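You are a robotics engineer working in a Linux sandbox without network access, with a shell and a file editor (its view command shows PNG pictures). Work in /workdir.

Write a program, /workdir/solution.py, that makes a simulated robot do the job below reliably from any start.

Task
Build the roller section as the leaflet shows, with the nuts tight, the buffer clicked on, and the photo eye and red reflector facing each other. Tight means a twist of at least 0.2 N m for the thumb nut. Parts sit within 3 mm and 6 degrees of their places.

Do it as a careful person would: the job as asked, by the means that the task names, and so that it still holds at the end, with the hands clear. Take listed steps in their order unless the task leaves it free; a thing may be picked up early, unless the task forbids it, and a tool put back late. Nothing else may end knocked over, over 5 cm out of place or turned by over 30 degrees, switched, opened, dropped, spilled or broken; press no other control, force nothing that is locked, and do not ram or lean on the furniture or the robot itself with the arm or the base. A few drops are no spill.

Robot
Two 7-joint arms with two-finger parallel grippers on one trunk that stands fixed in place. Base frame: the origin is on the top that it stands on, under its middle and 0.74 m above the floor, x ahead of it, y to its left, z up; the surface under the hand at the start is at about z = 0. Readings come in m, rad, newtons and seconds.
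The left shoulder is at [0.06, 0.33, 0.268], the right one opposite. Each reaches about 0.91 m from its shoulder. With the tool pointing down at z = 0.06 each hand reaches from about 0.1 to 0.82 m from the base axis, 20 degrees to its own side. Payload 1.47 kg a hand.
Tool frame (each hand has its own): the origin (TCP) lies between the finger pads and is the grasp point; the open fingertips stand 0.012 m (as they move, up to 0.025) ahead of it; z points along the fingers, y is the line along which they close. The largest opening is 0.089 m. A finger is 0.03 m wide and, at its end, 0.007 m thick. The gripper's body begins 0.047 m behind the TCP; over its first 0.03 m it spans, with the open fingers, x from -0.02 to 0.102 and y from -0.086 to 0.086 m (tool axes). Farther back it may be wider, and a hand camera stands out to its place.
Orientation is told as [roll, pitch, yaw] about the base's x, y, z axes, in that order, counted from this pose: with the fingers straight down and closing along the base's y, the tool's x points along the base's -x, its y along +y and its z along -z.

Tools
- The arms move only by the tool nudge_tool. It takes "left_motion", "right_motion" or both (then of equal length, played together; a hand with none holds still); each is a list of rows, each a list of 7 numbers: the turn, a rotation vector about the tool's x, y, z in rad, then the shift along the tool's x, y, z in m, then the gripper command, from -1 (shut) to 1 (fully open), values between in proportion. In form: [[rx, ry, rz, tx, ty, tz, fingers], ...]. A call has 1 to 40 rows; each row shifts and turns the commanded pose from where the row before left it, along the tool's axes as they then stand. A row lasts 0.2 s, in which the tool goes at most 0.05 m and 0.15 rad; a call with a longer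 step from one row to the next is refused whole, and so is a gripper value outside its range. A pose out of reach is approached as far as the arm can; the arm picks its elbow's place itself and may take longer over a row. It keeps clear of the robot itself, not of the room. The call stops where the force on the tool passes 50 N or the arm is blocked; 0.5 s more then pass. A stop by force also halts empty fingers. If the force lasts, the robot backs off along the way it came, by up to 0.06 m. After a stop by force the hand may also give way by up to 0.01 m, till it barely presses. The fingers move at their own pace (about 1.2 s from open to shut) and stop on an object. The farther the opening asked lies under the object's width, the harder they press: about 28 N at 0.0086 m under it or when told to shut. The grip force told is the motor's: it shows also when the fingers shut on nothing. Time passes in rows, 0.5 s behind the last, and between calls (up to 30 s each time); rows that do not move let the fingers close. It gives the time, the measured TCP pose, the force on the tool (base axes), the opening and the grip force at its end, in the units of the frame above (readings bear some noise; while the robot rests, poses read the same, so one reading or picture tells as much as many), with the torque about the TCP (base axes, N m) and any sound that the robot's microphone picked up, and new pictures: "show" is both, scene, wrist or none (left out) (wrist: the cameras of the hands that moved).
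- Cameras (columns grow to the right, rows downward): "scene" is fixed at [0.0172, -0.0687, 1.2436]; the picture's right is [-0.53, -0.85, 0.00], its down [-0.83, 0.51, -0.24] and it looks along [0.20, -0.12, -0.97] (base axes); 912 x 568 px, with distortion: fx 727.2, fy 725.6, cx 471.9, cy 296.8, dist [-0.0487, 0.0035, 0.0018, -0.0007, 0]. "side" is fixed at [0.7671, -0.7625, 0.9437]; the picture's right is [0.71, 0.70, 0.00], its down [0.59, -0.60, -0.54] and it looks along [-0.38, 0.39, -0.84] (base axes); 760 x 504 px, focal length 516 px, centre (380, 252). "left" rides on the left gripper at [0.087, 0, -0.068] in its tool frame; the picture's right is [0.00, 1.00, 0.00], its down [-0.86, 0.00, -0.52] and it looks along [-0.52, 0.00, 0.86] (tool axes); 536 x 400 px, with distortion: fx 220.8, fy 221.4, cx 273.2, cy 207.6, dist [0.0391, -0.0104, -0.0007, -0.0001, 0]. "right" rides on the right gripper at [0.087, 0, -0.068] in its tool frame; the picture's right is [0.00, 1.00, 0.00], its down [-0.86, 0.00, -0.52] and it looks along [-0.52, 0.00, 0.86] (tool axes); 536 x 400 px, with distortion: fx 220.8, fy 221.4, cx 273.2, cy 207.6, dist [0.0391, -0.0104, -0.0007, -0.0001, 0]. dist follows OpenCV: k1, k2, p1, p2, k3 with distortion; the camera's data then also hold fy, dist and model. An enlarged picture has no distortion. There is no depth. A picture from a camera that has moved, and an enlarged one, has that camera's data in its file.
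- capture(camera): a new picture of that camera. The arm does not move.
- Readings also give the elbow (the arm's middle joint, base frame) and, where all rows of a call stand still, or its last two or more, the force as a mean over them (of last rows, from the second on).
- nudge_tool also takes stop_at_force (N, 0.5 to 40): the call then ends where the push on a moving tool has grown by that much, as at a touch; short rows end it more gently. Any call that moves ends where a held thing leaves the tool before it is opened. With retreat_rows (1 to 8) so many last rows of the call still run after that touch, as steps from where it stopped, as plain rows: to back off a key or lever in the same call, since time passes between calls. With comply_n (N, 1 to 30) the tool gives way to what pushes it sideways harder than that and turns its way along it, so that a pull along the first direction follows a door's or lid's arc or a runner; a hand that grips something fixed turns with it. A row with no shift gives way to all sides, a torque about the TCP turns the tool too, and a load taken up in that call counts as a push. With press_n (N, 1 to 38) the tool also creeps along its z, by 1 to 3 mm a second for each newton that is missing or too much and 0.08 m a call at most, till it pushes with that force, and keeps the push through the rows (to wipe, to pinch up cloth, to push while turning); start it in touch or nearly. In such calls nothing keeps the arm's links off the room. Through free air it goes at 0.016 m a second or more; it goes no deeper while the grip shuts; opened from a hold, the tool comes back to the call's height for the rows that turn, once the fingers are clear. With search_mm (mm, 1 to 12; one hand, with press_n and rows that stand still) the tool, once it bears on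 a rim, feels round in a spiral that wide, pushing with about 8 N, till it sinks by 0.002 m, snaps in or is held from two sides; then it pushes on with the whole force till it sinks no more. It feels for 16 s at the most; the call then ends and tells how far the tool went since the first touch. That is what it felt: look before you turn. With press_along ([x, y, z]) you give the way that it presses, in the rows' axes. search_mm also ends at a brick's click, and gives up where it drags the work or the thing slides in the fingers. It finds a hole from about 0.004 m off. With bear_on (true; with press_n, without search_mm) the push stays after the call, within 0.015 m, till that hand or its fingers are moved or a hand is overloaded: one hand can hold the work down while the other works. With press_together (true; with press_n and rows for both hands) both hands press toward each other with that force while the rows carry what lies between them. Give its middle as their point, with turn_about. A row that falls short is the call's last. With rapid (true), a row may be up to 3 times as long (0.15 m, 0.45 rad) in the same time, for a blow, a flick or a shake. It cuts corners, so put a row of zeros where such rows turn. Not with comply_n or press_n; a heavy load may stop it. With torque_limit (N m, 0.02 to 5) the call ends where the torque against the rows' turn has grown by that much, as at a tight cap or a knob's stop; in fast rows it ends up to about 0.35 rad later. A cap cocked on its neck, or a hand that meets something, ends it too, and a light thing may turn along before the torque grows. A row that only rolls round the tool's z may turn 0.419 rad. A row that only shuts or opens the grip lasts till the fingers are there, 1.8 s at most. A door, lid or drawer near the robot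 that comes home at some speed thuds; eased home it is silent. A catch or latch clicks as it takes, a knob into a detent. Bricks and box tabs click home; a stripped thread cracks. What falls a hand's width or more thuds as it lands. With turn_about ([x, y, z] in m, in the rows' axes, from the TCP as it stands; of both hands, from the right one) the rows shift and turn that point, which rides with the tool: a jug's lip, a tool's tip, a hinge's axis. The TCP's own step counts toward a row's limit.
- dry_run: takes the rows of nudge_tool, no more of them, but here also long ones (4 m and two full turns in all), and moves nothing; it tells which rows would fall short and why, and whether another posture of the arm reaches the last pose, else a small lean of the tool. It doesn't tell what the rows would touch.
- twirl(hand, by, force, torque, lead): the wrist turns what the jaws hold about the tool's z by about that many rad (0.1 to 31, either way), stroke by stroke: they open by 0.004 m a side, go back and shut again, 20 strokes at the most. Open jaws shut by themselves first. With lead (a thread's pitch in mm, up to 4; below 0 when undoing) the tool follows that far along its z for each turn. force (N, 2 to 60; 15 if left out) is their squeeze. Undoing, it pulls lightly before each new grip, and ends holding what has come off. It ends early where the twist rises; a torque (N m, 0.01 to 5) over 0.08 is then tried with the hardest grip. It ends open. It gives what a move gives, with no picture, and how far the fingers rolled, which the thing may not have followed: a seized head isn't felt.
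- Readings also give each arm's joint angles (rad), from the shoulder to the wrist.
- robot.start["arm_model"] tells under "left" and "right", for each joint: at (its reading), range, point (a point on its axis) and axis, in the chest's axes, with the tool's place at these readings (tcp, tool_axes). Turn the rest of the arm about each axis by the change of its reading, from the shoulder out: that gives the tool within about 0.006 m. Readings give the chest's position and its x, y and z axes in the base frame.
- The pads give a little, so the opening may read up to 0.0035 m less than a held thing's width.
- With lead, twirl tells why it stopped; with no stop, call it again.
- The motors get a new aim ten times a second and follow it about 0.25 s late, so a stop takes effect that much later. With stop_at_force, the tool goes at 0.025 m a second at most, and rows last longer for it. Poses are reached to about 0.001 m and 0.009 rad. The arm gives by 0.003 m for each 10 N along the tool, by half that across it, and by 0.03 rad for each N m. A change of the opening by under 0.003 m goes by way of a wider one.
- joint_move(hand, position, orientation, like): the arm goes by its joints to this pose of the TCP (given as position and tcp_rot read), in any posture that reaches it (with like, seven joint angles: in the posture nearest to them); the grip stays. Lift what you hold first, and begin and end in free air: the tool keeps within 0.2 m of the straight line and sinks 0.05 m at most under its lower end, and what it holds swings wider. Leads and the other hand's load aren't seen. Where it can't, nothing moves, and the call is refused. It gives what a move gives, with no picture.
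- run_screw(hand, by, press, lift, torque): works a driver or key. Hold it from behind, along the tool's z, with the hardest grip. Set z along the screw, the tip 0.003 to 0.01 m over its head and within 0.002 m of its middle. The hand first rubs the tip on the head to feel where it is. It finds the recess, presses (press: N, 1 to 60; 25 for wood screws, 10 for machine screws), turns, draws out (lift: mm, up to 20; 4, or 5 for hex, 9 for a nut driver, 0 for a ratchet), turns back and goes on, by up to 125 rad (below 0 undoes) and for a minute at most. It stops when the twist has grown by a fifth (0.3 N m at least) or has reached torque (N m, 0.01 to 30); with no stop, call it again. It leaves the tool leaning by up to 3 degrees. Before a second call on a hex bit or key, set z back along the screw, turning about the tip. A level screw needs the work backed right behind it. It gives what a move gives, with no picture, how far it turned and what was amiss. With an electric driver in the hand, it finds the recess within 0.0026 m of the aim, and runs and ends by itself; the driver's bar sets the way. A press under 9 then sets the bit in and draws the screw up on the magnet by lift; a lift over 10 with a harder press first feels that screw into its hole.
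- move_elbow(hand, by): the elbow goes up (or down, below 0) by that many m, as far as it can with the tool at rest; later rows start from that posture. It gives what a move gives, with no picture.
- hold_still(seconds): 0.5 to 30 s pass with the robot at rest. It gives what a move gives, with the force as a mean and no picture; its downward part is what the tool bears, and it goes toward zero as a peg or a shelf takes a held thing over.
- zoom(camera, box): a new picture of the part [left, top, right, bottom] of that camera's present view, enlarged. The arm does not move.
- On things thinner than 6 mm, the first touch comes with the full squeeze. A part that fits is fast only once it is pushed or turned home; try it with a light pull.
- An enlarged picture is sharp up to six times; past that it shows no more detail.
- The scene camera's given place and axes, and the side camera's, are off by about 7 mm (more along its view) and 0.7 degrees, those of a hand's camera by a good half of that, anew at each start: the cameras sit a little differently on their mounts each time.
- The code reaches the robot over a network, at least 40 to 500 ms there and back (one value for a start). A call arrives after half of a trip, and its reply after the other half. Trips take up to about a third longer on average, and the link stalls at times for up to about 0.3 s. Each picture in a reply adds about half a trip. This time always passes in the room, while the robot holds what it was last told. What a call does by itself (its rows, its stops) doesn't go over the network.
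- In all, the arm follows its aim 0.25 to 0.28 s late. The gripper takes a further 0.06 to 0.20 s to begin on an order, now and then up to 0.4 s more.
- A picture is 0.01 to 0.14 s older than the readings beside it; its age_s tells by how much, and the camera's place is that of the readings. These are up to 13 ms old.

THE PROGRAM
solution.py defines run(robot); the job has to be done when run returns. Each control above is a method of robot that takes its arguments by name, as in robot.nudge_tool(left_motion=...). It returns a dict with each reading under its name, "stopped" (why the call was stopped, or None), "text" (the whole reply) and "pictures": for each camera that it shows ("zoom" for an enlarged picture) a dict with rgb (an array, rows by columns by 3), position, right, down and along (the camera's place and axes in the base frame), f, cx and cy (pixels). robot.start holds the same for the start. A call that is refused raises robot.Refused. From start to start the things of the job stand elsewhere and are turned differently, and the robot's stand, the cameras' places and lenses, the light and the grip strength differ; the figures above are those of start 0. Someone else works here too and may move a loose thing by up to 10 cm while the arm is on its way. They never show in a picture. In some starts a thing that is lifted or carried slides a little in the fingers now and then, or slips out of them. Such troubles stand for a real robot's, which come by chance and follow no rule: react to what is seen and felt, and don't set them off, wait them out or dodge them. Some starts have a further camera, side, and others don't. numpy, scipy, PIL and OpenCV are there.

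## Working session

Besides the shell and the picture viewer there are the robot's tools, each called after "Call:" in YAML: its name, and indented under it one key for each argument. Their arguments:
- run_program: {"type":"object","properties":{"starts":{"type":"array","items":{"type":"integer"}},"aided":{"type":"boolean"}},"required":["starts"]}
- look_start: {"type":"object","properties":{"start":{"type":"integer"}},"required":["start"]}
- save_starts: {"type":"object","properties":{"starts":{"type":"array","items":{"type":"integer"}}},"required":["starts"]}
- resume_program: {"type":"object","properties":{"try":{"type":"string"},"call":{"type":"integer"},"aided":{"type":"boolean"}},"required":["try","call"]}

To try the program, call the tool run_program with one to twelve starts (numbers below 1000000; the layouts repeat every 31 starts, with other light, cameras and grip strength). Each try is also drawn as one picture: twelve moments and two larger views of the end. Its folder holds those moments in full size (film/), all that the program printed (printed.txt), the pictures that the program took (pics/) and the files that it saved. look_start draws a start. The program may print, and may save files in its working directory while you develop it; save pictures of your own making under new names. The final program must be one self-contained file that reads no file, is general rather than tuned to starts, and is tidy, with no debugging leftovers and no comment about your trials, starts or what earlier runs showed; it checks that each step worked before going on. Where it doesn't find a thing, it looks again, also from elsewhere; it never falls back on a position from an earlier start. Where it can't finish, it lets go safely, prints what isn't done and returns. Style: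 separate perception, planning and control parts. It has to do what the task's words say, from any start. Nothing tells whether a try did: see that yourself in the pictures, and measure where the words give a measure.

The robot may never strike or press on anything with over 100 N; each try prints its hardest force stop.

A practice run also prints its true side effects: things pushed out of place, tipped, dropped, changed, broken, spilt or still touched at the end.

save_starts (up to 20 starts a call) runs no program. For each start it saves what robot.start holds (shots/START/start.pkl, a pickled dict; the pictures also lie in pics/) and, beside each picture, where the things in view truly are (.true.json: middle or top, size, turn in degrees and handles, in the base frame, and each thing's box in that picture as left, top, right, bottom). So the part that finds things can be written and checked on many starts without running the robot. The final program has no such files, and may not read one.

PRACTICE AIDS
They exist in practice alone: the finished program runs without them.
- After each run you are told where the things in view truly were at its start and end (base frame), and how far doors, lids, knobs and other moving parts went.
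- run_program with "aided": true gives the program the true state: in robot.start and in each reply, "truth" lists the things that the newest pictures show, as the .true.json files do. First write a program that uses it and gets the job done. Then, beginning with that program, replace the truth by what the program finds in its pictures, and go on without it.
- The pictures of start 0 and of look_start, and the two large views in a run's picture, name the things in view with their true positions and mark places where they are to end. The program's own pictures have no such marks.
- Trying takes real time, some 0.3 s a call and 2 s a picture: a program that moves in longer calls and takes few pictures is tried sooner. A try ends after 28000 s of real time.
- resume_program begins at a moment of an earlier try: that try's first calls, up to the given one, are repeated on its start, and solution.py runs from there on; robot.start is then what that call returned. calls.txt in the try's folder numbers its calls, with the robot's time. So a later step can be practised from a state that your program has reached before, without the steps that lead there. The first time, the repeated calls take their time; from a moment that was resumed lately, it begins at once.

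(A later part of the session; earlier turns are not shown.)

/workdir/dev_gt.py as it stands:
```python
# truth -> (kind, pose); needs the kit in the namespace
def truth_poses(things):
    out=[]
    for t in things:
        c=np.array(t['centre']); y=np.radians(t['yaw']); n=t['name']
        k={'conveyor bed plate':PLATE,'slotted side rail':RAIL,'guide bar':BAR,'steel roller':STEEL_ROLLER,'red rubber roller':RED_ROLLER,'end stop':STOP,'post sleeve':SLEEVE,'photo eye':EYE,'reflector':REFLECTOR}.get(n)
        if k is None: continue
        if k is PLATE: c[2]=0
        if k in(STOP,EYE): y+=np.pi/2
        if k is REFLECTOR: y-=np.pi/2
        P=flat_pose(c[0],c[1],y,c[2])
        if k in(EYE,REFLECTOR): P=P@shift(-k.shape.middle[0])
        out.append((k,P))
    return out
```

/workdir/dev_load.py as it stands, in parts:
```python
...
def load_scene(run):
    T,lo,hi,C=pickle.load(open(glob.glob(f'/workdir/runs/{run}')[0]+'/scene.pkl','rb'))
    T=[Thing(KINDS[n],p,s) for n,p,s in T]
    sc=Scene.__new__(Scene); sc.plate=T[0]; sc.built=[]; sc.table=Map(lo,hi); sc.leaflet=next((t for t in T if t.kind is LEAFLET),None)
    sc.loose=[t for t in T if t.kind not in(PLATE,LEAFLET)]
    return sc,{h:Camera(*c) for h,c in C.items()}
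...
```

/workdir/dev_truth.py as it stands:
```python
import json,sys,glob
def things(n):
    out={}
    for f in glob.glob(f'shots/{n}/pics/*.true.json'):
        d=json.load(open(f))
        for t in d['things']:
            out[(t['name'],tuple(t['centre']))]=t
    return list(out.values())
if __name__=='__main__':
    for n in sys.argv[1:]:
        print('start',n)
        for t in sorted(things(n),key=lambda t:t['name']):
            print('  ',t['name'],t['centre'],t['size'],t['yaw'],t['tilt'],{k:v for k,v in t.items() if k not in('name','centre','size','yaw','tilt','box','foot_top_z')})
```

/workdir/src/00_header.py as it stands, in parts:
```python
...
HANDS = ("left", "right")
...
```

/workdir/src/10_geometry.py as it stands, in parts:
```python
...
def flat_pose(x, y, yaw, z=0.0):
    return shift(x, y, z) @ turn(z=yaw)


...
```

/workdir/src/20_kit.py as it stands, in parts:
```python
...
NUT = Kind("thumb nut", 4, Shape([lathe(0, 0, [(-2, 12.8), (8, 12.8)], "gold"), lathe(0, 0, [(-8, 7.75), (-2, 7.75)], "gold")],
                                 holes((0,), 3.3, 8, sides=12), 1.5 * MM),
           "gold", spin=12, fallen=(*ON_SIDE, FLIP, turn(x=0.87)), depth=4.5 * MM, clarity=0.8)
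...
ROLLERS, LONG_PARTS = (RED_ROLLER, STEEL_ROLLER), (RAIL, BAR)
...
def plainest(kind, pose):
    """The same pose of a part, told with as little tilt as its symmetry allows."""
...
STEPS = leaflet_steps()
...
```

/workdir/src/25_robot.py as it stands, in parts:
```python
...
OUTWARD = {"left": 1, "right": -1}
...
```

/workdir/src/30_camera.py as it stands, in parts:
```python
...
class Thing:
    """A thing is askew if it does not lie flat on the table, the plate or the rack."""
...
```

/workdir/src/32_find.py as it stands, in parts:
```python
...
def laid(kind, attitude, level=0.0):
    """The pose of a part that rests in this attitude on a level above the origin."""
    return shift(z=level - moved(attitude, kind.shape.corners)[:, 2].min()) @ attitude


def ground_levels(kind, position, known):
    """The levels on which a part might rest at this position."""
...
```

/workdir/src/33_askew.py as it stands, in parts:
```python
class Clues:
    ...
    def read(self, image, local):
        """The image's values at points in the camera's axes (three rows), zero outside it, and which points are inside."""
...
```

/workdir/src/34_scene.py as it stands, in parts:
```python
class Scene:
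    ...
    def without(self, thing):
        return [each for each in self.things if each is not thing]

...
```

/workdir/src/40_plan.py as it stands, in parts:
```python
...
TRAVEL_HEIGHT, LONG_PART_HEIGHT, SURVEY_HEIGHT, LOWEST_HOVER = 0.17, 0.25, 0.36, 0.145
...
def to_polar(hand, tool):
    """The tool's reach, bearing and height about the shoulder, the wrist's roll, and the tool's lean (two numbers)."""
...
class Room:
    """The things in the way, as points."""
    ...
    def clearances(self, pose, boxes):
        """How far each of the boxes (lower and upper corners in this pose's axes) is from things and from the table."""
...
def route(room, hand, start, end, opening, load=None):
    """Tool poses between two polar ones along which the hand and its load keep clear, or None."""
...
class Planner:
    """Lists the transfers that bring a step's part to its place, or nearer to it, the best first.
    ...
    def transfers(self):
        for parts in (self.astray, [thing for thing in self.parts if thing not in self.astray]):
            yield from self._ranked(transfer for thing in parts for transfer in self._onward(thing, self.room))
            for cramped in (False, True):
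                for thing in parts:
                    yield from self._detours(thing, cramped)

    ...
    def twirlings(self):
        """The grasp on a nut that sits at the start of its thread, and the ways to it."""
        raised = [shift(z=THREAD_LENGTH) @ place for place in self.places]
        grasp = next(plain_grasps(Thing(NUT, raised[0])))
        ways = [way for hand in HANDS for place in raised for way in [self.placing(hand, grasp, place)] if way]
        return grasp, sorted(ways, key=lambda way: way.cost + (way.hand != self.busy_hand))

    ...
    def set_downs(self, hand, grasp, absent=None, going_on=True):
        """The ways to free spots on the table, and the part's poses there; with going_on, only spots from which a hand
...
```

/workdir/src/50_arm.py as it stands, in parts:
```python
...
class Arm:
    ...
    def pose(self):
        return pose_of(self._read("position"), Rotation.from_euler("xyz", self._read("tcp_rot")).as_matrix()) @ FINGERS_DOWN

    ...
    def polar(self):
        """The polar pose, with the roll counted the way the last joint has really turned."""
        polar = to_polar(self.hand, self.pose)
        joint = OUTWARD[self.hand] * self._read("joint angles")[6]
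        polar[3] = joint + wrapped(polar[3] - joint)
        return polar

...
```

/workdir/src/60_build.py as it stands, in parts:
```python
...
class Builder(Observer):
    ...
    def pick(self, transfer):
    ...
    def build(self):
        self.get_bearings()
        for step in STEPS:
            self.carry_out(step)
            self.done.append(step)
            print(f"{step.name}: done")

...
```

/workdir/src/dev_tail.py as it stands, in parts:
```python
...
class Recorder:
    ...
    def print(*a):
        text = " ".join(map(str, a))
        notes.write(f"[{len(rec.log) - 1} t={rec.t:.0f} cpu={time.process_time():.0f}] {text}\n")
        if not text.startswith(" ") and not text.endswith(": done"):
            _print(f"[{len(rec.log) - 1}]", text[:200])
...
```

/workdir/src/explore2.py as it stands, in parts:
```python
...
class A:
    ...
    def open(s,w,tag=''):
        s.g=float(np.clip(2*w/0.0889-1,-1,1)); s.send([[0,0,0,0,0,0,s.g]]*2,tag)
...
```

```bash
cd /workdir; cat src/32_find.py
```

```text
def snap(shape, guess, views, blockers, distance, angle, keep=1, axes=np.eye(3)):
    """The poses in which edges best run along the outline, from a grid of shifts along the first two of the axes
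    and turns about the third."""
    step = max(1.2 * MM, distance / 7)
    steps = np.arange(-np.ceil(distance / step), np.ceil(distance / step) + 1) * step
    shifts = np.array(list(itertools.product(steps, steps))) @ axes[:, :2].T
    arm = np.linalg.norm(shape.corners @ guess[:3, :3].T @ axes[:, :2], axis=1).max()
    angles = np.linspace(-angle, angle, 2 * int(np.ceil(angle * arm / (2 * step))) + 1)
    poses, totals, lines, drawn_at = [], [], [], np.inf
    for yaw in angles:
        pose = nudged(guess, np.array([0, 0, 0, 0, 0, yaw]), axes)
        if abs(yaw - drawn_at) > 0.3:
            lines, drawn_at = outlines(shape, pose, views, blockers, 2, 90), yaw
        total = np.zeros(len(shifts))
        for line in lines:
            grain = sample(line.view.grain(round(step / line.view.pixel_size(pose[:3, 3]))),
                           line.view.project(moved(pose, line.points) + shifts[:, None]), cv2.BORDER_CONSTANT)
            total += (grain * doubled(line.project(pose)[1])).sum(axis=2) @ line.weights
        poses.append(pose)
        totals.append(total / max(sum(line.weights.sum() for line in lines), 1.0))
    totals = np.reshape(totals, (len(angles), len(steps), len(steps)))
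    peaks = np.flatnonzero(totals == maximum_filter(totals, 3, mode="nearest"))
    peaks = peaks[np.argsort(-totals.ravel()[peaks])[:keep]]
    return [shift(*shifts[peak % len(shifts)]) @ poses[peak // len(shifts)] for peak in peaks]


def colour_support(shape, pose, views, blockers):
    """How well the faces that the views show have their colours."""
    found = {}
    for view in views:
        eye = moved(inverse(pose), view.eye)
        chosen = np.flatnonzero(((unit(eye - shape.face_points) * shape.face_normals).sum(axis=1) > 0.5) & (shape.face_tints != ""))
        chosen = chosen[::max(1, len(chosen) // 200)]
        chosen = chosen[~shape.hides(shape.face_points[chosen], eye, -0.2 * MM)]
        chosen = chosen[view.sees(moved(pose, shape.face_points[chosen]), blockers)]
        for tint in set(shape.face_tints[chosen]):
            points = moved(pose, shape.face_points[chosen[shape.face_tints[chosen] == tint]])
            found.setdefault(tint, []).extend(sample(view.tint(tint), view.project(points)))
    if not found:
        return 0.0
    return float(np.average([np.mean(values) for values in found.values()], weights=[len(v) ** 0.5 for v in found.values()]))


def edge_support(pose, lines):
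    """The share of the outlines that lies on edges; the views that show the most and the clearest count the most."""
    if not lines:
        return 0.0
    supports = np.array([line.support(pose) for line in lines])
    return float(np.average(supports, weights=np.array([line.share for line in lines]) ** 2 * (supports + 0.2)))


def judged(kind, pose, lines, blockers):
    """The thing in this pose, scored from 0 to 1 by its edges, its colours and how much of it is seen."""
    colours = colour_support(kind.shape, pose, [line.view for line in lines], blockers) if kind.tint else 1.0
    seen = sum(line.share for line in lines) / kind.enough
    return Thing(kind, pose, edge_support(pose, lines) / kind.clarity * min(1.0, colours / 0.75) * min(1.0, seen))


def surest(things):
    return max(things, key=lambda thing: thing.score)


def refined(kind, guess, views, blockers, distance=6 * MM, angle=0.06, keep=1):
    """The best of the resting poses round a guess."""
    return surest(judged(kind, *fit(kind.shape, pose, views, blockers, reaches=(2.5, 1.5, 1)), blockers)
                  for pose in snap(kind.shape, guess, views, blockers, distance, angle, keep))


class Map:
    """A grid on a level plane, onto which pictures are thrown."""

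    def __init__(self, low, high, cell=3 * MM):
        self.low, self.high, self.cell = np.array(low), np.array(high), cell
        self.size = tuple(int(n) for n in (self.high - self.low) / cell)

    def around(self, point, distance):
        """The part of the map near a point."""
        point = np.clip(point[:2], self.low, self.high)
        return Map(np.maximum(self.low, point - distance), np.minimum(self.high, point + distance), self.cell)

    def cells(self, points):
        """The row and the column of each point's cell."""
        cells = np.clip(np.round((points[..., :2] - self.low) / self.cell), 0, np.array(self.size) - 1).astype(int)
        return cells[..., 1], cells[..., 0]

    def relief(self, things):
        """How high the things reach over each cell. Studs and posts are too thin to count."""
        spots = self.low + self.cell * np.indices(self.size[::-1])[::-1].reshape(2, -1).T
        heights = np.zeros(len(spots), np.float32)
        for solid in (solid.placed(thing.pose) for thing in things for solid in thing.kind.shape.solids):
            near = ((spots > solid.points[:, :2].min(axis=0)) & (spots < solid.points[:, :2].max(axis=0))).all(axis=1)
            rise, room = solid.planes[:, 2], -(spots[near] @ solid.planes[:, :2].T + solid.planes[:, 3])
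            top = np.where(rise >= 0, room / np.maximum(rise, 1e-9), np.inf).min(axis=1)
            bottom = np.where(rise < 0, room / np.minimum(rise, -1e-9), -np.inf).max(axis=1)
            heights[near] = np.maximum(heights[near], np.where(top >= bottom, top, 0.0))
        return cv2.erode(heights.reshape(self.size[::-1]), np.ones((3, 3), np.uint8))

    def evidence(self, views, masks, tint, height):
        """From -1 where the views don't show the colour to 1 where they do; 0 where they show nothing."""
        total, weight = np.zeros(self.size[::-1], np.float32), np.full(self.size[::-1], 0.05, np.float32)
        plane = np.array([[self.cell, 0, self.low[0]], [0, self.cell, self.low[1]], [0, 0, height], [0, 0, 1]])
        for view, mask in zip(views, masks):
            lens = np.column_stack([np.eye(3)[:, :2] * view.focal, [*(view.centre + view.camera.skew * view.focal), 1]])
            warp = dict(M=lens @ inverse(view.pose)[:3] @ plane, dsize=self.size, flags=cv2.INTER_LINEAR | cv2.WARP_INVERSE_MAP)
            total += cv2.warpPerspective((2 * view.tint(tint) - 1) * mask, **warp)
            weight += cv2.warpPerspective(mask, **warp)
        return total / weight

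    def free_space(self, points):
        """How far each cell is from the nearest of the points, as seen from above."""
        cells = np.round((points[:, :2] - self.low) / self.cell).astype(int)
        cells = cells[((cells >= 0) & (cells < self.size)).all(axis=1)]
        empty = np.ones(self.size[::-1], np.uint8)
        empty[cells[:, 1], cells[:, 0]] = 0
        empty = cv2.morphologyEx(empty, cv2.MORPH_OPEN, np.ones((11, 11), np.uint8))
        return cv2.distanceTransform(empty, cv2.DIST_L2, 5) * np.float32(self.cell)

    def stencil(self, polygons, yaw):
        """Positive over the turned polygons and negative just round them."""
        half = int(max(np.linalg.norm(polygon, axis=1).max() for polygon in polygons) / self.cell) + 5
        inside = np.zeros((2 * half + 1, 2 * half + 1), np.uint8)
        for polygon in polygons:
            corners = (polygon @ turn(z=yaw)[:2, :2].T / self.cell + half) * 16
            cv2.fillConvexPoly(inside, cv2.convexHull(corners.astype(np.int32)), 1, shift=4)
        around = cv2.dilate(inside, np.ones((7, 7), np.uint8)) - cv2.dilate(inside, np.ones((3, 3), np.uint8))
        return (inside / inside.sum() - around / around.sum()).astype(np.float32) / 2

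    def matches(self, evidence, polygons, period):
        """Yields places and turns at which the polygons fit the evidence, the best first."""
        arm = max(np.linalg.norm(polygon, axis=1).max() for polygon in polygons)
        yaws = np.linspace(0, period, int(np.ceil(period * arm / (3 * self.cell))), endpoint=False)
        best, best_yaw = np.zeros_like(evidence), np.zeros_like(evidence)
        for yaw in yaws:
            response = cv2.filter2D(evidence, -1, self.stencil(polygons, yaw), borderType=cv2.BORDER_CONSTANT)
            best_yaw[response > best] = yaw
            best = np.maximum(best, response)
        while best.max() > 0.18:
            row, column = np.unravel_index(best.argmax(), best.shape)
            cv2.circle(best, (int(column), int(row)), int(max(4, min(0.25 * arm, 0.02) / self.cell)), 0.0, -1)
            yield flat_pose(*(self.low + self.cell * np.array([column, row])), best_yaw[row, column])


WITHIN_REACH = Map((-0.1, -0.95), (0.85, 0.95))


def cover(image, view, solids, pose, value):
    """Paints over what these solids take up in a view."""
    for solid in solids:
        corners = moved(pose, solid.points)
        if (moved(inverse(view.pose), corners)[:, 2] > 0.01).any():
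            cv2.fillConvexPoly(image, cv2.convexHull(np.clip(view.project(corners), -2e4, 2e4).astype(np.int32)), value)


def unexplained(view, things):
    """1 where a picture shows neither the robot nor one of these things."""
    mask = np.ones(view.size[::-1], np.float32)
    for shape, pose in [(view.fingers, view.tool), (STAND, np.eye(4))] + [(t.kind.shape, t.pose) for t in things]:
        cover(mask, view, shape.solids, pose, 0.0)
    return mask


def laid(kind, attitude, level=0.0):
    """The pose of a part that rests in this attitude on a level above the origin."""
    return shift(z=level - moved(attitude, kind.shape.corners)[:, 2].min()) @ attitude


def ground_levels(kind, position, known):
    """The levels on which a part might rest at this position."""
    levels = [0.0, RACK_LEVEL] if kind in ROLLERS and not any(thing.kind is RACK for thing in known) else [0.0]
    for thing in known:
        local, shape = moved(inverse(thing.pose), position)[:2], thing.kind.shape
        if (local > shape.low[:2]).all() and (local < shape.high[:2]).all():
            if thing.kind is PLATE:
                levels = [PLATE_TOP * MM]
            elif thing.kind is RACK and kind in ROLLERS:
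                levels = [RACK_LEVEL]
    return levels


def grounded(kind, seed, attitude, views, known, distance, angle, keep=1):
    """The best pose near a spot of the map for a part that rests there in this attitude."""
    thing = surest(refined(kind, seed @ laid(kind, attitude, level), views, known, distance, angle, keep)
                   for level in ground_levels(kind, seed[:3, 3], known))
    return best_of_lookalikes(thing, views, known) if thing.score > 0.15 else thing


def best_of_lookalikes(thing, views, blockers):
    """A slotted thing looks much the same one slot further on, and a cube of a part when turned, so these are tried too."""
    kind, middle = thing.kind, moved(thing.pose, thing.kind.shape.middle)
    if kind in (RAIL, RACK):
        poses = [thing.pose @ shift(way * SLOT_PITCH) for way in (1, -1)]
    elif kind in (EYE, REFLECTOR):
        poses = [shift(*middle) @ spin @ shift(*-middle) @ thing.pose for spin in spins(4)[1:]]
    else:
        return thing
    best = surest([thing] + [refined(kind, pose, views, blockers, 4 * MM, 0.0) for pose in poses])
    return best_of_lookalikes(best, views, blockers) if best is not thing and kind in (RAIL, RACK) else best


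def spot_under(pose):
    return flat_pose(*pose[:2, 3], yaw_of(pose))


def find_parts(kind, views, known, count, area, attitudes=(np.eye(4),)):
    """Up to this many parts of a kind that are not among the known things, the surest first."""
    masks = [unexplained(view, [thing for thing in known if thing.kind is not RACK]) for view in views]
    rivals = [thing for thing in known if thing.kind not in (RACK, PLATE)] if kind is not RACK else []
    found = []
    for attitude in attitudes:
        tint, solids = ("shiny", HIGHLIGHT) if kind is STEEL_ROLLER else (kind.tint, kind.shape.solids)
        tinted = [moved(laid(kind, attitude), solid.points) for solid in solids if solid.tint == tint]
        low, high = np.percentile(np.vstack(tinted)[:, 2], [0, 100])
        evidence = np.minimum(*(area.evidence(views, masks, tint, low + share * (high - low)) for share in (0.4, 0.8)))
        period = 2 * np.pi / (kind.spin if abs(attitude[2, 2]) > 0.9 else 1)
        if kind.shape.radius > 0.035:
            turning = min(0.25, 0.018 / kind.shape.radius), 3 if kind is STEEL_ROLLER else 1
        else:
            turning = (0.0, 1) if period < 1 else (period / 2, 4)
        seeds = list(itertools.islice(area.matches(evidence, [points[:, :2] for points in tinted], period), 3 * count + 3))
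        sure = []
        while seeds and len(sure) < count:
            seed = seeds.pop(0)
            if any(overlap(Thing(kind, seed @ laid(kind, attitude)), thing) for thing in sure):
                continue
            thing = grounded(kind, seed, attitude, views, known + sure, 10 * MM, *turning)
            if thing.score > LIKELY and not any(overlap(thing, rival) for rival in rivals + sure):
                if kind in ROLLERS and not any(overlap(thing, earlier) for earlier in found):
                    seeds += [spot_under(thing.pose) @ shift(y=way * SLOT_PITCH) for way in (1, -1)]
                found.append(thing)
                sure += [thing] if thing.score > SURE else []
    return distinct(found)[:count]


def distinct(things):
    """The things without those that are only less sure guesses at another, the surest first."""
    chosen = []
    for thing in sorted(things, key=lambda thing: -thing.score):
        if not any(overlap(thing, better) for better in chosen):
            chosen.append(thing)
    return chosen


def overlap(first, second):
    """Whether two things would take up the same room."""
    if np.linalg.norm(first.pose[:3, 3] - second.pose[:3, 3]) > 2 * (first.kind.shape.radius + second.kind.shape.radius):
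        return False
    shape = first.kind.shape
    inner = moved(inverse(second.pose) @ first.pose, shape.face_points - 2.5 * MM * shape.face_normals)
    return bool((second.kind.shape.distance(inner) < 0).mean() > 0.04)


def find_plate(views):
    """The plate, found by its grey face and then, either way round, by its outline in the views that show it best."""
    area = Map(WITHIN_REACH.low, WITHIN_REACH.high, 6 * MM)
    evidence = area.evidence(views, [unexplained(view, []) for view in views], "plain", PLATE_TOP * MM)
    best = Thing(PLATE, np.eye(4), 0.0)
    for seed in itertools.islice(area.matches(evidence, [PLATE.shape.solids[0].points[:, :2]], np.pi), 8):
        for guess in (seed, seed @ turn(z=np.pi)):
            for line in outlines(PLATE.shape, guess, views, [], 2):
                if line.share > 0.3:
                    best = surest([best, refined(PLATE, guess, [line.view], [], 25 * MM, 0.1)])
        if best.score > SURE:
            break
    return best if best.score > LIKELY else None


def find_table(views):
    """The table top: it ends at the first long straight edge on either side of the robot."""
    limits = []
    for side in (-1, 1):
        ys = side * np.arange(0.40, WITHIN_REACH.high[1], 0.004)
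        points = np.array([[(x, y, 0.0) for x in np.arange(-0.05, 0.75, 0.01)] for y in ys])
        total, count = np.zeros(points.shape[:2]), np.zeros(points.shape[:2])
        for view in views:
            pixels = view.project(points)
            along = unit(view.project(points + (MM, 0, 0)) - pixels)
            agreement = -(sample(view.grain(3), pixels) * doubled(along)).sum(axis=-1)
            total, count = total + view.frames(pixels) * agreement, count + view.frames(pixels)
        support = (total / np.maximum(count, 1)).sum(axis=1) / np.maximum((count > 0).sum(axis=1), 40)
        edges = ys[support > max(0.42, 0.7 * support.max())]
        limits.append(edges[0] if len(edges) else ys[-1])
    return Map((WITHIN_REACH.low[0], limits[0]), (WITHIN_REACH.high[0], limits[1]))


def find_leaflet(views, plate, table):
    """The leaflet, found by the patch of the table that its foot covers. It faces the robot."""
    area = Map((0.25, table.low[1]), (1.0, table.high[1]), 6 * MM)
    covered = -area.evidence(views, [unexplained(view, [plate]) for view in views], "table", 0.0)
    foot = LEAFLET.shape.solids[1].points[:, :2]
    for seed in area.matches(covered, [foot - foot.mean(axis=0)], np.pi):
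        guess = flat_pose(*seed[:2, 3], wrapped(yaw_of(seed), np.pi)) @ shift(*-foot.mean(axis=0))
        if abs(yaw_of(guess)) < 0.8 and not overlap(plate, Thing(LEAFLET, guess)):
            return surest([Thing(LEAFLET, guess, LIKELY), refined(LEAFLET, guess, views, [plate], 14 * MM, 0.05)])
    return None


def calibrate(things, views, loose=False):
    """Adjusts the cameras' mounts and the resting things' poses together, so that all views agree.

    With loose, the mounts may be far off, and each view first finds the things for itself."""
    cameras = list(dict.fromkeys(view.camera for view in views))
    first_thing = 8 * len(cameras)
    freedom = np.concatenate([[5 * MM] * 3 + [0.008] * 3 + [0.006] * 2] * len(cameras) + [resting(20 * MM)] * len(things))
    values = np.zeros(len(freedom))
    for camera, own in zip(cameras, values[:first_thing].reshape(-1, 8)):
        error = inverse(CAMERA_MOUNT) @ camera.mount
        own[:] = [*error[:3, 3], *rotation_vector(error), *camera.skew]
    for round_index, reach in enumerate((3, 2.5, 1.5, 1)):
        lines = []
        for index, thing in enumerate(things):
            shape, others = thing.kind.shape, [t for t in things if t is not thing]
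            for line in outlines(shape, thing.pose, views, others, len(views)):
                pose = thing.pose
                if loose and round_index == 0:
                    pose = snap(shape, pose, [line.view], others, 20 * MM, 0.04)[0]
                    pose = fit(shape, pose, [line.view], others, np.array([0.01, 0.01, 0.006, 0.01, 0.01, 0.02]))[0]
                    if line.share < 0.25 or line.support(pose) < 0.5:
                        continue
                line.match(pose, reach * MM)
                lines.append((index, line))
        for _ in range(6 if round_index == 0 else 2):
            matrix, vector = np.eye(len(values)), -values / freedom
            for index, line in lines:
                misses, weights, slopes, local = line.equations(things[index].pose)
                columns = np.r_[8 * cameras.index(line.view.camera) + np.arange(8), first_thing + 6 * index + np.arange(6)]
                slopes = np.column_stack([-slopes, -np.cross(local, slopes), line.normals * line.view.focal,
                                          line.pose_slopes(things[index].pose, slopes, np.eye(3))]) * freedom[columns]
                matrix[np.ix_(columns, columns)] += slopes.T @ (slopes * weights[:, None])
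                vector[columns] -= slopes.T @ (weights * misses)
            step = np.linalg.solve(matrix, vector) * freedom
            values[:first_thing] += step[:first_thing]
            for camera, own in zip(cameras, values[:first_thing].reshape(-1, 8)):
                camera.mount, camera.skew = CAMERA_MOUNT @ twist(own), own[6:].copy()
            for thing, own in zip(things, step[first_thing:].reshape(-1, 6)):
                thing.pose = nudged(thing.pose, own, np.eye(3))
```

```bash
cd /workdir; cat src/33_askew.py; cat dev_load.py dev_plan.py dev_edit.py mk py tr; ls runs | tr '\n' ' '; df -h /workdir | tail -1
```

```text
class Clues:
    """What one view shows of a part's colour, and of edges that the known things do not account for."""

    def __init__(self, view, kind, known):
        self.view = view
        expected = np.zeros_like(view.directions)
        for thing in known:
            line = Outline(view, thing.kind.shape, thing.pose, [each for each in known if each is not thing], 10 ** 4)
            if thing.kind is STEEL_ROLLER and line.share > 0:
                along = unit(np.diff(view.project(moved(thing.pose, [(-0.02, 0, 0), (0.02, 0, 0)])), axis=0)[0])
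                cover(expected, view, thing.kind.shape.solids[:1], thing.pose, (-doubled(along)).tolist())
            for pixel, normal in zip(*line.project(thing.pose)):
                cv2.circle(expected, np.round(pixel).astype(int).tolist(), 3, doubled(normal).tolist(), -1)
        open_view = unexplained(view, [thing for thing in known if thing.kind is LEAFLET])
        novelty = 1 - 0.8 * np.clip((unit(view.directions) * expected).sum(axis=2), 0.0, 1.0)
        self.edges = (view.directions * (novelty * (0.3 + 0.7 * open_view))[..., None]).astype(np.float32)
        busy = cv2.GaussianBlur(np.linalg.norm(self.edges, axis=2) ** 2, (0, 0), 6)
        self.hints = cv2.GaussianBlur(view.tint(kind.tint), (0, 0), 2) * (0.03 + np.minimum(busy, 0.3)) * open_view

    def read(self, image, local):
        """The image's values at points in the camera's axes (three rows), zero outside it, and which points are inside."""
        view = self.view
        middle = (view.centre + view.camera.skew * view.focal + 0.5).astype(np.float32)
        scale = np.float32(view.focal) / np.maximum(local[2], np.float32(0.01))
        columns, rows = ((local[axis] * scale + middle[axis]).astype(np.int32) for axis in (0, 1))
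        framed = (columns > 2) & (columns < view.size[0] - 3) & (rows > 2) & (rows < view.size[1] - 3)
        return image.ravel().take((rows * view.size[0] + columns) * framed) * framed, framed

    def local(self, points):
        return moved(inverse(self.view.pose), points).T.astype(np.float32)


def turned(turns, points):
    """All points under all turns: an array of axes by turns by points."""
    return (turns.transpose(1, 0, 2).reshape(-1, 3).astype(np.float32) @ points.T.astype(np.float32)).reshape(3, len(turns), -1)


class Swarm:
    """Many guesses at the pose of a part that may lie any way on top of the known things, bred till a few are left."""

    def __init__(self, kind, views, known, area):
        self.kind, self.area, self.relief = kind, area, area.relief(known)
        self.clues = [Clues(view, kind, known) for view in views]
        self.random = np.random.default_rng(0)
        shape = kind.shape
        edges = self.random.permutation(len(shape.edge_points))[:{NUT: 260, RED_ROLLER: 700, STEEL_ROLLER: 700}.get(kind, 130)]
        self.points, self.tangents = shape.edge_points[edges] - shape.middle, shape.tangents[edges]
        self.sides = np.array([shape.first[edges], shape.second[edges]], np.float32)
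        self.sharp, self.weights = shape.sharp[edges], shape.edge_weights[edges]
        faces = self.random.permutation(np.flatnonzero(shape.face_tints == kind.tint))[:40]
        self.inside = 0.8 * (shape.face_points[faces] - shape.middle)
        self.skin = self.random.permutation(shape.skin)[:80] - shape.middle

    def hinted_points(self, count):
        """Points in space, drawn where the views agree that there is something of the part's colour."""
        points = np.zeros((300000, 3))
        points[:, :2] = self.random.uniform(self.area.low, self.area.high, (len(points), 2))
        points[:, 2] = self.relief[self.area.cells(points)] + 4 * MM + self.random.exponential(0.02, len(points))
        hints, framed = np.sum([clue.read(clue.hints, clue.local(points)) for clue in self.clues], axis=0, dtype=float)
        weights = (hints / np.maximum(framed, 2)) ** 4 + 1e-15
        return points[self.random.choice(len(points), count, p=weights / weights.sum())]

    def first_guesses(self, count):
        """Turns and middles of the part laid along pairs of hinted points."""
        points, length = self.hinted_points(1500), 2 * self.kind.shape.radius
        distances = np.linalg.norm(points[:, None] - points, axis=2)
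        pairs = np.argwhere((distances > 0.25 * length) & (distances < 0.95 * length))
        starts, ends = points[pairs[self.random.integers(len(pairs), size=count)].T] if len(pairs) else (points, points + MM)
        along, count = unit(ends - starts), len(starts)
        pitches = -np.arcsin(along[:, 2]) * (1.0 if length > 0.12 else self.random.random(count))
        headings = np.column_stack([self.random.normal(0, 0.25, count), pitches, np.arctan2(along[:, 1], along[:, 0])])
        attitudes = np.array(self.kind.attitudes)[self.random.integers(len(self.kind.attitudes), size=count), :3, :3]
        slack = (0.9 * length - np.linalg.norm(ends - starts, axis=1)) * self.random.uniform(-0.5, 0.5, count)
        return Rotation.from_euler("xyz", headings).as_matrix() @ attitudes, (starts + ends) / 2 + slack[:, None] * along

    def outline_match(self, clue, turns, middles, blur):
        """For each guess, how well its outline runs along the clue's edges, and how much of it is in the picture."""
        view = clue.view
        eyes = np.einsum("nji,nj->ni", turns, view.eye - middles).astype(np.float32)
        first, second = (eyes @ side.T > (side * self.points).sum(axis=1) for side in self.sides)
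        chosen = np.flatnonzero((first ^ second) | (first & second & self.sharp))
        guess, edge = np.divmod(chosen, len(self.points))
        weights = self.weights[edge] * np.where((first ^ second).take(chosen), 1.0, 0.4)
        points, tangents = (turned(view.pose[:3, :3].T @ turns, each).reshape(3, -1).take(chosen, axis=1)
                            for each in (self.points, self.tangents))
        points += clue.local(middles).take(guess, axis=1)
        dx, dy = tangents[:2] * points[2] - points[:2] * tangents[2]
        spread = max(0.8, blur / view.pixel_size(np.array([*middles[0, :2], 0.03])))
        grain, framed = clue.read(cv2.GaussianBlur(clue.edges, (0, 0), spread).view(np.complex64), points)
        agreement = (grain.real * (dy * dy - dx * dx) - grain.imag * 2 * dx * dy) / (dx * dx + dy * dy + 1e-12)
        total, matched, seen = (np.bincount(guess, weights * each, len(turns)) for each in (1.0, agreement, framed))
        return np.array([matched, seen]) / np.maximum(total, 1.0)

    def rated(self, turns, middles, blur):
        """The middles, raised out of the known things, and how well each guess meets the clues."""
        skin = np.moveaxis(turned(turns, self.skin), 0, -1) + middles[:, None]
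        sunk = (self.relief[self.area.cells(skin)] - skin[..., 2]).max(axis=1)
        middles = middles + np.maximum(sunk - 1.5 * MM, 0.0)[:, None] * UP
        edges, shares = sum(self.outline_match(clue, turns, middles, blur) for clue in self.clues)
        colours = 0.0
        for clue in self.clues:
            inside = turned(clue.view.pose[:3, :3].T @ turns, self.inside) + clue.local(middles)[..., None]
            colours += clue.read(clue.view.tint(self.kind.tint), inside)[0].mean(axis=1)
        floating = np.clip(-sunk / 0.06 - 0.1, 0.0, 0.6)
        return middles, np.maximum(edges, 0.0) * colours / np.maximum(shares, 1.7) ** 2 * (1 - floating)

    def fittest(self, turns, middles, ratings, count):
        """The best guesses, without those that are nearly the same as a better one."""
        order = np.argsort(-ratings)[:20 * count]
        spans = np.abs(turns[order] * (self.kind.shape.high - self.kind.shape.low) / 2).reshape(-1, 9)
        ups = turns[order, 2] * 6 * MM * (self.kind not in ROLLERS)
        marks = np.column_stack([middles[order], spans * (1 if self.kind not in ROLLERS else np.tile([1, 0, 0], 3)), ups])
        chosen = []
        for index, mark in enumerate(marks):
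            if len(chosen) < count and (not chosen or np.abs(marks[chosen] - mark).max(axis=1).min() > 4 * MM):
                chosen.append(index)
        return turns[order[chosen]], middles[order[chosen]]

    def poses(self):
        turns, middles = self.first_guesses(8000)
        turns, middles = self.fittest(turns, *self.rated(turns, middles, 3 * MM), 120)
        halves = (self.kind.shape.high - self.kind.shape.low) / 2
        levers = np.sqrt(halves @ halves - halves ** 2)
        for spread, count in ((6, 80), (5, 50), (4, 30), (3, 20), (2, 14), (1.5, 10), (1, 8)):
            brood = 4000 // len(turns)
            steps = self.random.normal(0, spread * MM, (len(turns), brood, 6)) * self.random.random((len(turns), brood, 1))
            steps[:, 0], steps[..., 0] = 0.0, steps[..., 0] * max(1.0, halves[0] / 0.03)
            swings = Rotation.from_rotvec((steps[..., 3:] / levers).reshape(-1, 3)).as_matrix()
            middles = (middles[:, None] + steps[..., :3] @ turns.transpose(0, 2, 1)).reshape(-1, 3)
            turns = np.repeat(turns, brood, axis=0) @ swings
            middles, ratings = self.rated(turns, middles, (0.5 + 0.4 * spread) * MM)
            best = ratings.reshape(-1, brood).argmax(axis=1) + np.arange(0, len(turns), brood)
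            turns, middles = self.fittest(turns[best], middles[best], ratings[best], count)
        return [pose_of(middle - rotation @ self.kind.shape.middle, rotation) for rotation, middle in zip(turns, middles)]


def settled(thing, views, known):
    """The same part lying flat, if that explains the views as well."""
    kind = thing.kind
    pose, attitude = max(itertools.product([thing.pose @ same for same in kind.symmetries], kind.attitudes),
                         key=lambda pair: pair[0][2, :3] @ pair[1][2, :3])
    if pose[2, :3] @ attitude[2, :3] > 0.97:
        flat = grounded(kind, spot_under(pose @ inverse(attitude)), attitude, views, known, 3 * MM, 0.02)
        if flat.score > 0.92 * thing.score:
            return flat
    return thing


def find_anyhow(kind, views, known, area, guesses=()):
    """What may be a part of this kind in the area, however it lies, the surest first."""
    found = find_parts(kind, views, known, 1, area, kind.attitudes)
    if found and found[0].score > 0.85:
        return found
    freedom = np.array([4 * MM] * 3 + [0.2] * 3)
    for guess in [thing.pose for thing in (*found, *guesses)] + Swarm(kind, views, known, area).poses():
        pose, lines = fit(kind.shape, guess, views, known, freedom, reaches=(3, 2, 1.5, 1))
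        thing = Thing(kind, plainest(kind, pose), judged(kind, pose, lines, known).score, askew=True)
        if thing.score > LIKELY and not any(overlap(thing, each) for each in known):
            found.append(thing)
    return [settled(thing, views, known) if thing.askew else thing for thing in distinct(found)[:2]]
import glob,pickle,time,sys
for f in sorted(glob.glob('/workdir/src/[0-9]*.py')): exec(compile(open(f).read(),f,'exec'))
exec(open('/workdir/dev_gt.py').read())
from dev_util import sheet
import dev_truth
np.set_printoptions(precision=2,suppress=True,linewidth=200)
def tool_of(r,h): return pose_of(r[h+'_position'],Rotation.from_euler('xyz',r[h+'_tcp_rot']).as_matrix())@FINGERS_DOWN
def load_views(run):
    cams={h:Camera() for h in HANDS}; V=[]
    for h,r,p,t in pickle.load(open(f'/workdir/runs/{run}/log.pkl','rb')):
        V.append(View(p,cams[h],tool_of(r,h),r[h+'_opening'])); V[-1].hand=h; V[-1].tag=t
    return cams,V
def drawn(v,things,k=1):
    im=cv2.resize(v.rgb,None,fx=k,fy=k,interpolation=cv2.INTER_CUBIC)
    for t in things:
        o=Outline(v,t.kind.shape,t.pose,[b for b in things if b is not t],most=600)
        if len(o.points):
            for p in o.project(t.pose)[0]: cv2.circle(im,tuple(np.round((p+0.5)*k-0.5).astype(int)),1 if k>1 else 0,(255,0,255),-1)
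    return im

def symmetries(k): return [f@s for f in ([np.eye(4),FLIP] if k.flips else [np.eye(4)]) for s in spins(k.spin)]
def err(t,G):
    c=[(gap(t.pose@s,g)[0]+0.01*gap(t.pose@s,g)[1],gap(t.pose@s,g)) for k,g in G if k is t.kind for s in symmetries(t.kind)]
    return '' if not c else '%.1f/%.0f'%(min(c)[1][0]*1000,np.degrees(min(c)[1][1]))
from PIL import Image
import os,json
def load_log(run):
    run=glob.glob(f'/workdir/runs/{run}')[0]
    log=pickle.load(open(run+'/log.pkl','rb')); pics=sorted(glob.glob(run+'/pics/*_zoom.png'),key=lambda f:int(os.path.basename(f).split('_')[0])); k=0
    for e in log:
        if e[0]=='zoom': e[2]['pictures']['zoom']['file']=pics[k]; k+=1
    return log
def picture(e):
    p=dict(e[2]['pictures']['zoom']); p['rgb']=np.array(Image.open(p['file']).convert('RGB')); return p
def views_of(run,first=0,last=10**9,calibrated=False):
    log=load_log(run); cams={h:Camera() for h in HANDS}; V=[]
    if calibrated:
        for h,c in load_scene(run)[1].items(): cams[h]=c
    for i,e in enumerate(log):
        if 'left_position' in e[2]: r=e[2]
        if e[0]=='zoom' and first<=i<=last:
            h=e[1]['camera']; v=View(picture(e),cams[h],tool_of(r,h),r[h+'_opening']); v.hand=h; v.n=i; v.truth=e[2].get('truth'); V.append(v)
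    return cams,V
KINDS={k.name:k for k in (*PARTS,RACK,PLATE,LEAFLET)}
def load_scene(run):
    T,lo,hi,C=pickle.load(open(glob.glob(f'/workdir/runs/{run}')[0]+'/scene.pkl','rb'))
    T=[Thing(KINDS[n],p,s) for n,p,s in T]
    sc=Scene.__new__(Scene); sc.plate=T[0]; sc.built=[]; sc.table=Map(lo,hi); sc.leaflet=next((t for t in T if t.kind is LEAFLET),None)
    sc.loose=[t for t in T if t.kind not in(PLATE,LEAFLET)]
    return sc,{h:Camera(*c) for h,c in C.items()}
class Diverged(BaseException): pass
class Replay:
    """Plays a log back to the program."""
    class Refused(Exception): pass
    def __init__(s,run,until=10**9):
        s.log=load_log(run); s.i=0; s.until=until; s.start=dict(s.log[0][2])
        for p in s.start['pictures'].values(): p['rgb']=np.zeros((400,536,3),np.uint8)
    def __getattr__(s,name):
        def call(**kw):
            s.i+=1
            if s.i>=min(len(s.log),s.until) or s.log[s.i][0]!=name: raise Diverged(s.i,name)
            e=s.log[s.i]
            return dict(e[2],pictures={'zoom':picture(e)}) if name=='zoom' else e[2]
        return call
exec(open('dev_load.py').read())
def simulate(run,verbose=False):
    sc,_=load_scene(run); hand='right'; out=[]; t0=time.time()
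    polar={h:np.array([0.5,OUTWARD[h]*np.radians(85),SURVEY_HEIGHT,0,0,0]) for h in HANDS}
    for step in STEPS:
        s=''
        if not any(t.kind is step.kind for t in sc.loose): out.append(f'{step.name.split()[1][:4]}:MISSING'); sc.built.append(step); continue
        for _ in range(5):
            t1=time.time(); ok=False
            for k,tr in enumerate(itertools.islice(Planner(sc,step,hand).transfers(),40)):
                h=tr.pick.hand
                going=route(Room(sc.things),h,polar[h],to_polar(h,tr.pick.hover),tr.pick.opening)
                carrying=going and route(Room(sc.without(tr.thing)),h,to_polar(h,tr.pick.hover),to_polar(h,tr.put.hover),tr.grasp.width,tr.grasp)
                if carrying: ok=True; break
            if not ok: s+='NONE'; sc.built.append(step); break
            hand=h; polar[h]=to_polar(h,tr.put.hover); sc.loose.remove(tr.thing)
            lean=np.degrees(np.arccos(min(1,-tr.pick.tool[2,2])))
            s+=f'{h[0]}{tr.cost:.1f}'+(f'#{k}' if k else '')+(f'/{lean:.0f}deg' if lean>1 else '')
            if verbose: print(step.name,h,'cost %.1f+%.1f+%.1f'%(tr.grasp.cost,tr.pick.cost,tr.put.cost),'at',tr.thing.pose[:2,3],'open',round(tr.pick.opening*1e3),round(tr.put.opening*1e3),'to',tr.target[:2,3],tr.final,'rows',len(going),len(carrying),'%.1fs'%(time.time()-t1))
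            if tr.final: sc.built.append(step); break
            s+='>'; sc.loose.append(Thing(tr.thing.kind,standing(tr.thing.kind,tr.target)))
        out.append(f'{step.kind.name.split()[-1][:3]}:{s}')
    print(run,' '.join(out),'%.0fs'%(time.time()-t0))
if __name__=='__main__':
    for run in sys.argv[1:]: simulate(run,len(sys.argv)==2)
def sub(path,a,b,n=1):
    s=open(path).read(); assert a in s,(path,a); open(path,'w').write(s.replace(a,b) if n==0 else s.replace(a,b,n))
def cut(path,start,end,new):
    s=open(path).read(); a=s.index(start); b=len(s) if end is None else s.index(end,a); open(path,'w').write(s[:a]+new+s[b:])
#!/bin/sh
# ./mk            final build;  ./mk "dict(...)"  development build
cd /workdir; cat src/[0-9]*.py > solution.py
if [ -n "$1" ]; then sed "s/dict(MODE)/$1/" src/dev_tail.py >> solution.py; fi
python3 -c "import ast;ast.parse(open('solution.py').read())" && wc -l solution.py
#!/bin/sh
cd /workdir; OPENBLAS_NUM_THREADS=1 PYTHONPATH=/workdir:$PYTHONPATH exec python3 "$@"
#!/bin/sh
cd /workdir; python3 dev_trace.py "$@"
003_start5 004_start5 005_start5 006_start5 007_start5 008_start5 009_start5 010_start5 011_start5 012_start5 013_start0 013_start1 013_start12 013_start2 013_start3 013_start4 013_start6 013_start7 014_start5 014_start8 014_start9 015_start1 015_start2 015_start5 015_start9 016_start10 016_start11 016_start2 016_start5 016_start7 016_start9 /dev/vda        252G  2.4G   79G   3% /
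```

```bash
cd /workdir; cat > dev_names.py <<'EOF'
"""Undefined globals, unused top-level names and attributes in the final build."""
import ast,builtins,glob,symtable,re,collections
src=''.join(open(f).read() for f in sorted(glob.glob('/workdir/src/[0-9]*.py')))
top=symtable.symtable(src,'s','exec'); defined={s.get_name() for s in top.get_symbols() if s.is_assigned() or s.is_imported() or s.is_namespace()}
def walk(t):
    for s in t.get_symbols():
        if s.is_global() and s.is_referenced() and s.get_name() not in defined and not hasattr(builtins,s.get_name()): print('undefined',s.get_name(),'in',t.get_name())
        if t.get_type()=='function' and s.is_local() and not s.is_referenced() and not s.get_name().startswith(('_','.')) and s.get_name()!='self' and not any(s.get_name() in [x.get_name() for x in c.get_symbols()] for c in t.get_children()): print('unused local',s.get_name(),'in',t.get_name())
    for c in t.get_children(): walk(c)
walk(top)
words=collections.Counter(re.findall(r'\w+',src)); tree=ast.parse(src)
print('unused:',[n for n in defined if words[n]<2]+[n.name for n in ast.walk(tree) if isinstance(n,ast.FunctionDef) and words[n.name]<2])
stored={n.attr for n in ast.walk(tree) if isinstance(n,ast.Attribute) and isinstance(n.ctx,ast.Store)}|{n.name for n in ast.walk(tree) if isinstance(n,ast.FunctionDef)}|{n.target.id for n in ast.walk(tree) if isinstance(n,ast.AnnAssign)}
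loaded={n.attr for n in ast.walk(tree) if isinstance(n,ast.Attribute) and isinstance(n.ctx,ast.Load) and not (isinstance(n.value,ast.Name) and n.value.id in('np','cv2','itertools','Rotation'))}
print('attributes not defined here:',sorted(loaded-stored))
print('stored, never read:',sorted({n.attr for n in ast.walk(tree) if isinstance(n,ast.Attribute) and isinstance(n.ctx,ast.Store)}-loaded))
print('long lines:',sum(len(l)>130 for l in src.splitlines()))
EOF
./py dev_names.py
cat > dev_plan.py <<'EOF'
exec(open('dev_load.py').read())
PARK={h:np.array([0.5,OUTWARD[h]*np.radians(85),SURVEY_HEIGHT,0,0,0]) for h in HANDS}
def sim_step(sc,step,hand,polar,verbose=False):
    s=''
    for _ in range(7):
        t1=time.time(); ok=False
        for k,tr in enumerate(itertools.islice(Planner(sc,step,hand).transfers(),40)):
            h=tr.pick.hand
            going=route(Room(sc.things),h,polar[h],to_polar(h,tr.pick.hover),tr.pick.opening)
            carrying=going and route(Room(sc.without(tr.thing)),h,to_polar(h,tr.pick.hover),to_polar(h,tr.put.hover),tr.grasp.width,tr.grasp)
            if carrying: ok=True; break
        if not ok: sc.built.append(step); return s+'NONE',hand
        hand=h; polar[h]=to_polar(h,tr.put.hover); sc.loose.remove(tr.thing)
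        lean=np.degrees(np.arccos(min(1,-tr.pick.tool[2,2])))
        s+=f'{h[0]}{tr.cost:.1f}'+(f'#{k}' if k else '')+(f'/{lean:.0f}deg' if lean>1 else '')
        if verbose: print(step.name,h,'cost %.1f+%.1f+%.1f'%(tr.grasp.cost,tr.pick.cost,tr.put.cost),'at',tr.thing.pose[:2,3],'open',round(tr.pick.opening*1e3),round(tr.put.opening*1e3),'to',tr.target[:2,3],tr.final,'rows',len(going),len(carrying),'%.1fs'%(time.time()-t1))
        if tr.final: sc.built.append(step); return s,hand
        target=tr.target
        if tr.taking:
            g,take=tr.taking; s+='=H'; hand=take.hand; polar[h]=PARK[h]
            going=route(Room(sc.things+[Thing(g.kind,tr.target)]),hand,PARK[hand],to_polar(hand,take.hover),take.opening)
            if not going: s+='(no way)'
            found=None
            for put,target in itertools.islice(Planner(sc,step,hand).set_downs(hand,g),12):
                if route(Room(sc.things),hand,to_polar(hand,take.tool),to_polar(hand,put.hover),g.width,g): found=put; break
            if not found: sc.built.append(step); return s+'NOSPOT',hand
            polar[hand]=to_polar(hand,put.hover)
        s+='>'; sc.loose.append(Thing(tr.thing.kind,plainest(tr.thing.kind,target)))
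    sc.built.append(step); return s+'LOOP',hand
def simulate(run,verbose=False):
    sc,_=load_scene(run); hand='right'; out=[]; t0=time.time(); polar=dict(PARK)
    for step in STEPS:
        if not any(t.kind is step.kind for t in sc.loose): out.append(f'{step.name.split()[1][:4]}:MISSING'); sc.built.append(step); continue
        s,hand=sim_step(sc,step,hand,polar,verbose)
        if step.kind is NUT: s+='(%d)'%len(Planner(sc,step,hand).twirlings()[1])
        out.append(f'{step.kind.name.split()[-1][:3]}:{s}')
    print(run,' '.join(out),'%.0fs'%(time.time()-t0),flush=True)
if __name__=='__main__':
    for run in sys.argv[1:]: simulate(run,len(sys.argv)==2)
EOF
ls runs/*/scene.pkl | tr '\n' ' '; timeout 560 ./py dev_plan.py 016_start5 016_start9 016_start2 016_start7
```

```text
unused local x in lathe
unused local y in lathe
unused local sides in lathe
unused local phase in lathe
unused local step in _sample_edges
unused local normal in _sample_edges
unused local radius in holes
unused local half_height in holes
unused local polygon in holes
unused local kind in steps
unused local entry in steps
unused local hue in lambda
unused local val in lambda
unused local hue in lambda
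unused local hue in lambda
unused local hue in lambda
unused local hue in lambda
unused local hue in lambda
unused local val in lambda
unused local val in lambda
unused local val in lambda
unused local val in lambda
unused local val in lambda
unused local val in lambda
unused local spots in balance
unused local blockers in outlines
unused local points in outlines
unused local pose in edge_support
unused local middle in best_of_lookalikes
unused local y in find_table
unused local thing in without
unused local position in views_of
unused local height in views_of
unused: []
attributes not defined here: ['Refused', 'T', 'all', 'any', 'append', 'argmax', 'argmin', 'as_matrix', 'as_rotvec', 'astype', 'choice', 'copy', 'default_rng', 'dirichlet', 'dry_run', 'exponential', 'extend', 'fromkeys', 'get', 'imag', 'index', 'integers', 'items', 'join', 'max', 'mean', 'min', 'neighbors', 'norm', 'normal', 'permutation', 'pop', 'prod', 'ravel', 'real', 'reduceat', 'remove', 'reshape', 'round', 'setdefault', 'simplices', 'solve', 'start', 'sum', 'suppress', 'take', 'tobytes', 'tolist', 'transpose', 'uniform', 'values', 'zoom']
stored, never read: ['step']
long lines: 9
runs/014_start5/scene.pkl runs/014_start9/scene.pkl runs/015_start1/scene.pkl runs/015_start2/scene.pkl runs/015_start5/scene.pkl runs/015_start9/scene.pkl runs/016_start10/scene.pkl runs/016_start11/scene.pkl runs/016_start2/scene.pkl runs/016_start5/scene.pkl runs/016_start7/scene.pkl runs/016_start9/scene.pkl 016_start5 rai:r0.8 rai:r0.8 rol:l0.1 rol:r5.3 rol:r3.1 rol:l2.9 rol:r5.3 rol:l4.0 bar:r1.6 bar:r1.6 nut:r0.0(20) nut:r0.0(20) nut:r0.2(20) nut:l0.0(20) sto:l2.9/15deg>l0.7 buf:l0.8 sle:l1.5 sle:l1.0 eye:r2.8/35deg>r0.1 ref:l1.9/28deg>l0.2 71s
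016_start9 rai:r0.8 rai:l1.1 rol:l0.2 rol:l5.3 rol:l5.4 rol:l5.4 rol:l5.4 rol:l2.9 bar:r1.6 bar:r1.6 nut:l0.1(20) nut:l0.1(19) nut:r0.2(20) nut:r1.7/15deg>r0.1(20) sto:l0.7 buf:l0.5 sle:r2.0 sle:l4.6 eye:l0.1 ref:r3.6 76s
016_start2 rai:l1.0 rai:l1.0 rol:l0.1 rol:l5.2 rol:l5.3 rol:l2.8 rol:l1.1/15deg>l2.7 rol:l2.9 bar:l1.7 bar:l1.8 nut:r3.2/15deg>l0.1(10) nut:l2.2/15deg>l0.2(10) nut:r0.7(19) nut:r2.1(20) sto:l0.2 buf:l0.1 sle:r4.6>l1.4 sle:r3.0 eye:l3.4/28deg>l0.2 ref:l0.5 69s
016_start7 rai:r1.0 rai:r0.8 rol:l0.2 rol:l5.3 rol:l5.6 rol:l2.8 rol:l2.6/15deg>l2.8 rol:r4.5 bar:r1.9 bar:r2.2 nut:l0.1(10) nut:l0.1(20) nut:r0.1(20) nut:l3.1/28deg>l0.0(20) sto:l0.2 buf:r6.3 sle:r4.0 sle:l4.2/35deg>l0.9 eye:r3.0/15deg>r0.4 ref:r0.3 78s
```

```bash
cd /workdir; cat > dev_fallen.py <<'EOF'
exec(open('dev_plan.py').read().split("if __name__")[0])
rng=np.random.default_rng(int(sys.argv[1]))
runs=['016_start5','016_start9','016_start2','016_start7','016_start10','016_start11','015_start1']
firsts={}
for i,s in enumerate(STEPS): firsts.setdefault(s.kind,i)
for kind,i in firsts.items():
    for ai,att in enumerate(kind.attitudes):
        if ai==0 and kind not in ROLLERS: continue
        sc,_=load_scene(runs[rng.integers(len(runs))])
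        for s in STEPS[:i]:
            sc.built.append(s); sc.loose.remove(next(t for t in sc.loose if t.kind is s.kind))
        sc.loose=[t for t in sc.loose if t.kind is not kind]
        room=Room(sc.things)
        for _ in range(2000):
            p=flat_pose(rng.uniform(0.15,0.6),rng.uniform(-0.5,0.5),rng.uniform(-3.2,3.2))@laid(kind,att)
            if room.clearances(p,np.array([[kind.shape.low,kind.shape.high]]))[0].min()>0.006 and ground_levels(kind,p[:3,3],sc.things)==[0.0]: break
        sc.loose.append(Thing(kind,plainest(kind,p))); t0=time.time()
        s,_=sim_step(sc,STEPS[i],'left',dict(PARK))
        print(kind.name,ai,p[:2,3],s,'%.0fs'%(time.time()-t0),flush=True)
EOF
(timeout 560 ./py dev_fallen.py 1 > /tmp/f1.txt 2>&1 &) ; timeout 560 ./py dev_fallen.py 2 > /tmp/f2.txt 2>&1; sleep 5; cat /tmp/f1.txt; echo; cat /tmp/f2.txt
```

```text
side rail 1 [ 0.5 -0.2] l3.9=H>r1.0 4s
side rail 2 [ 0.23 -0.1 ] l2.6=H>r4.0=H>l1.0 7s
steel roller 0 [0.24 0.5 ] l0.6 2s
red roller 0 [ 0.27 -0.43] r3.6 3s
guide bar 1 [ 0.46 -0.37] r3.5=H>l1.7 5s
thumb nut 1 [ 0.31 -0.05] r11.3/30deg>r5.4/62deg>r0.5 25s

side rail 1 [ 0.2  -0.44] r9.6/15deg>r3.5=H>l1.0 6s
side rail 2 [ 0.47 -0.31] r2.5=H>l4.0=H>r0.8 5s
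steel roller 0 [0.59 0.44] l0.2 2s
red roller 0 [ 0.19 -0.03] l2.9 4s
guide bar 1 [ 0.34 -0.2 ] l3.5=H>r1.8 5s
thumb nut 1 [0.48 0.38] l8.9/62deg>r0.8 10s
```

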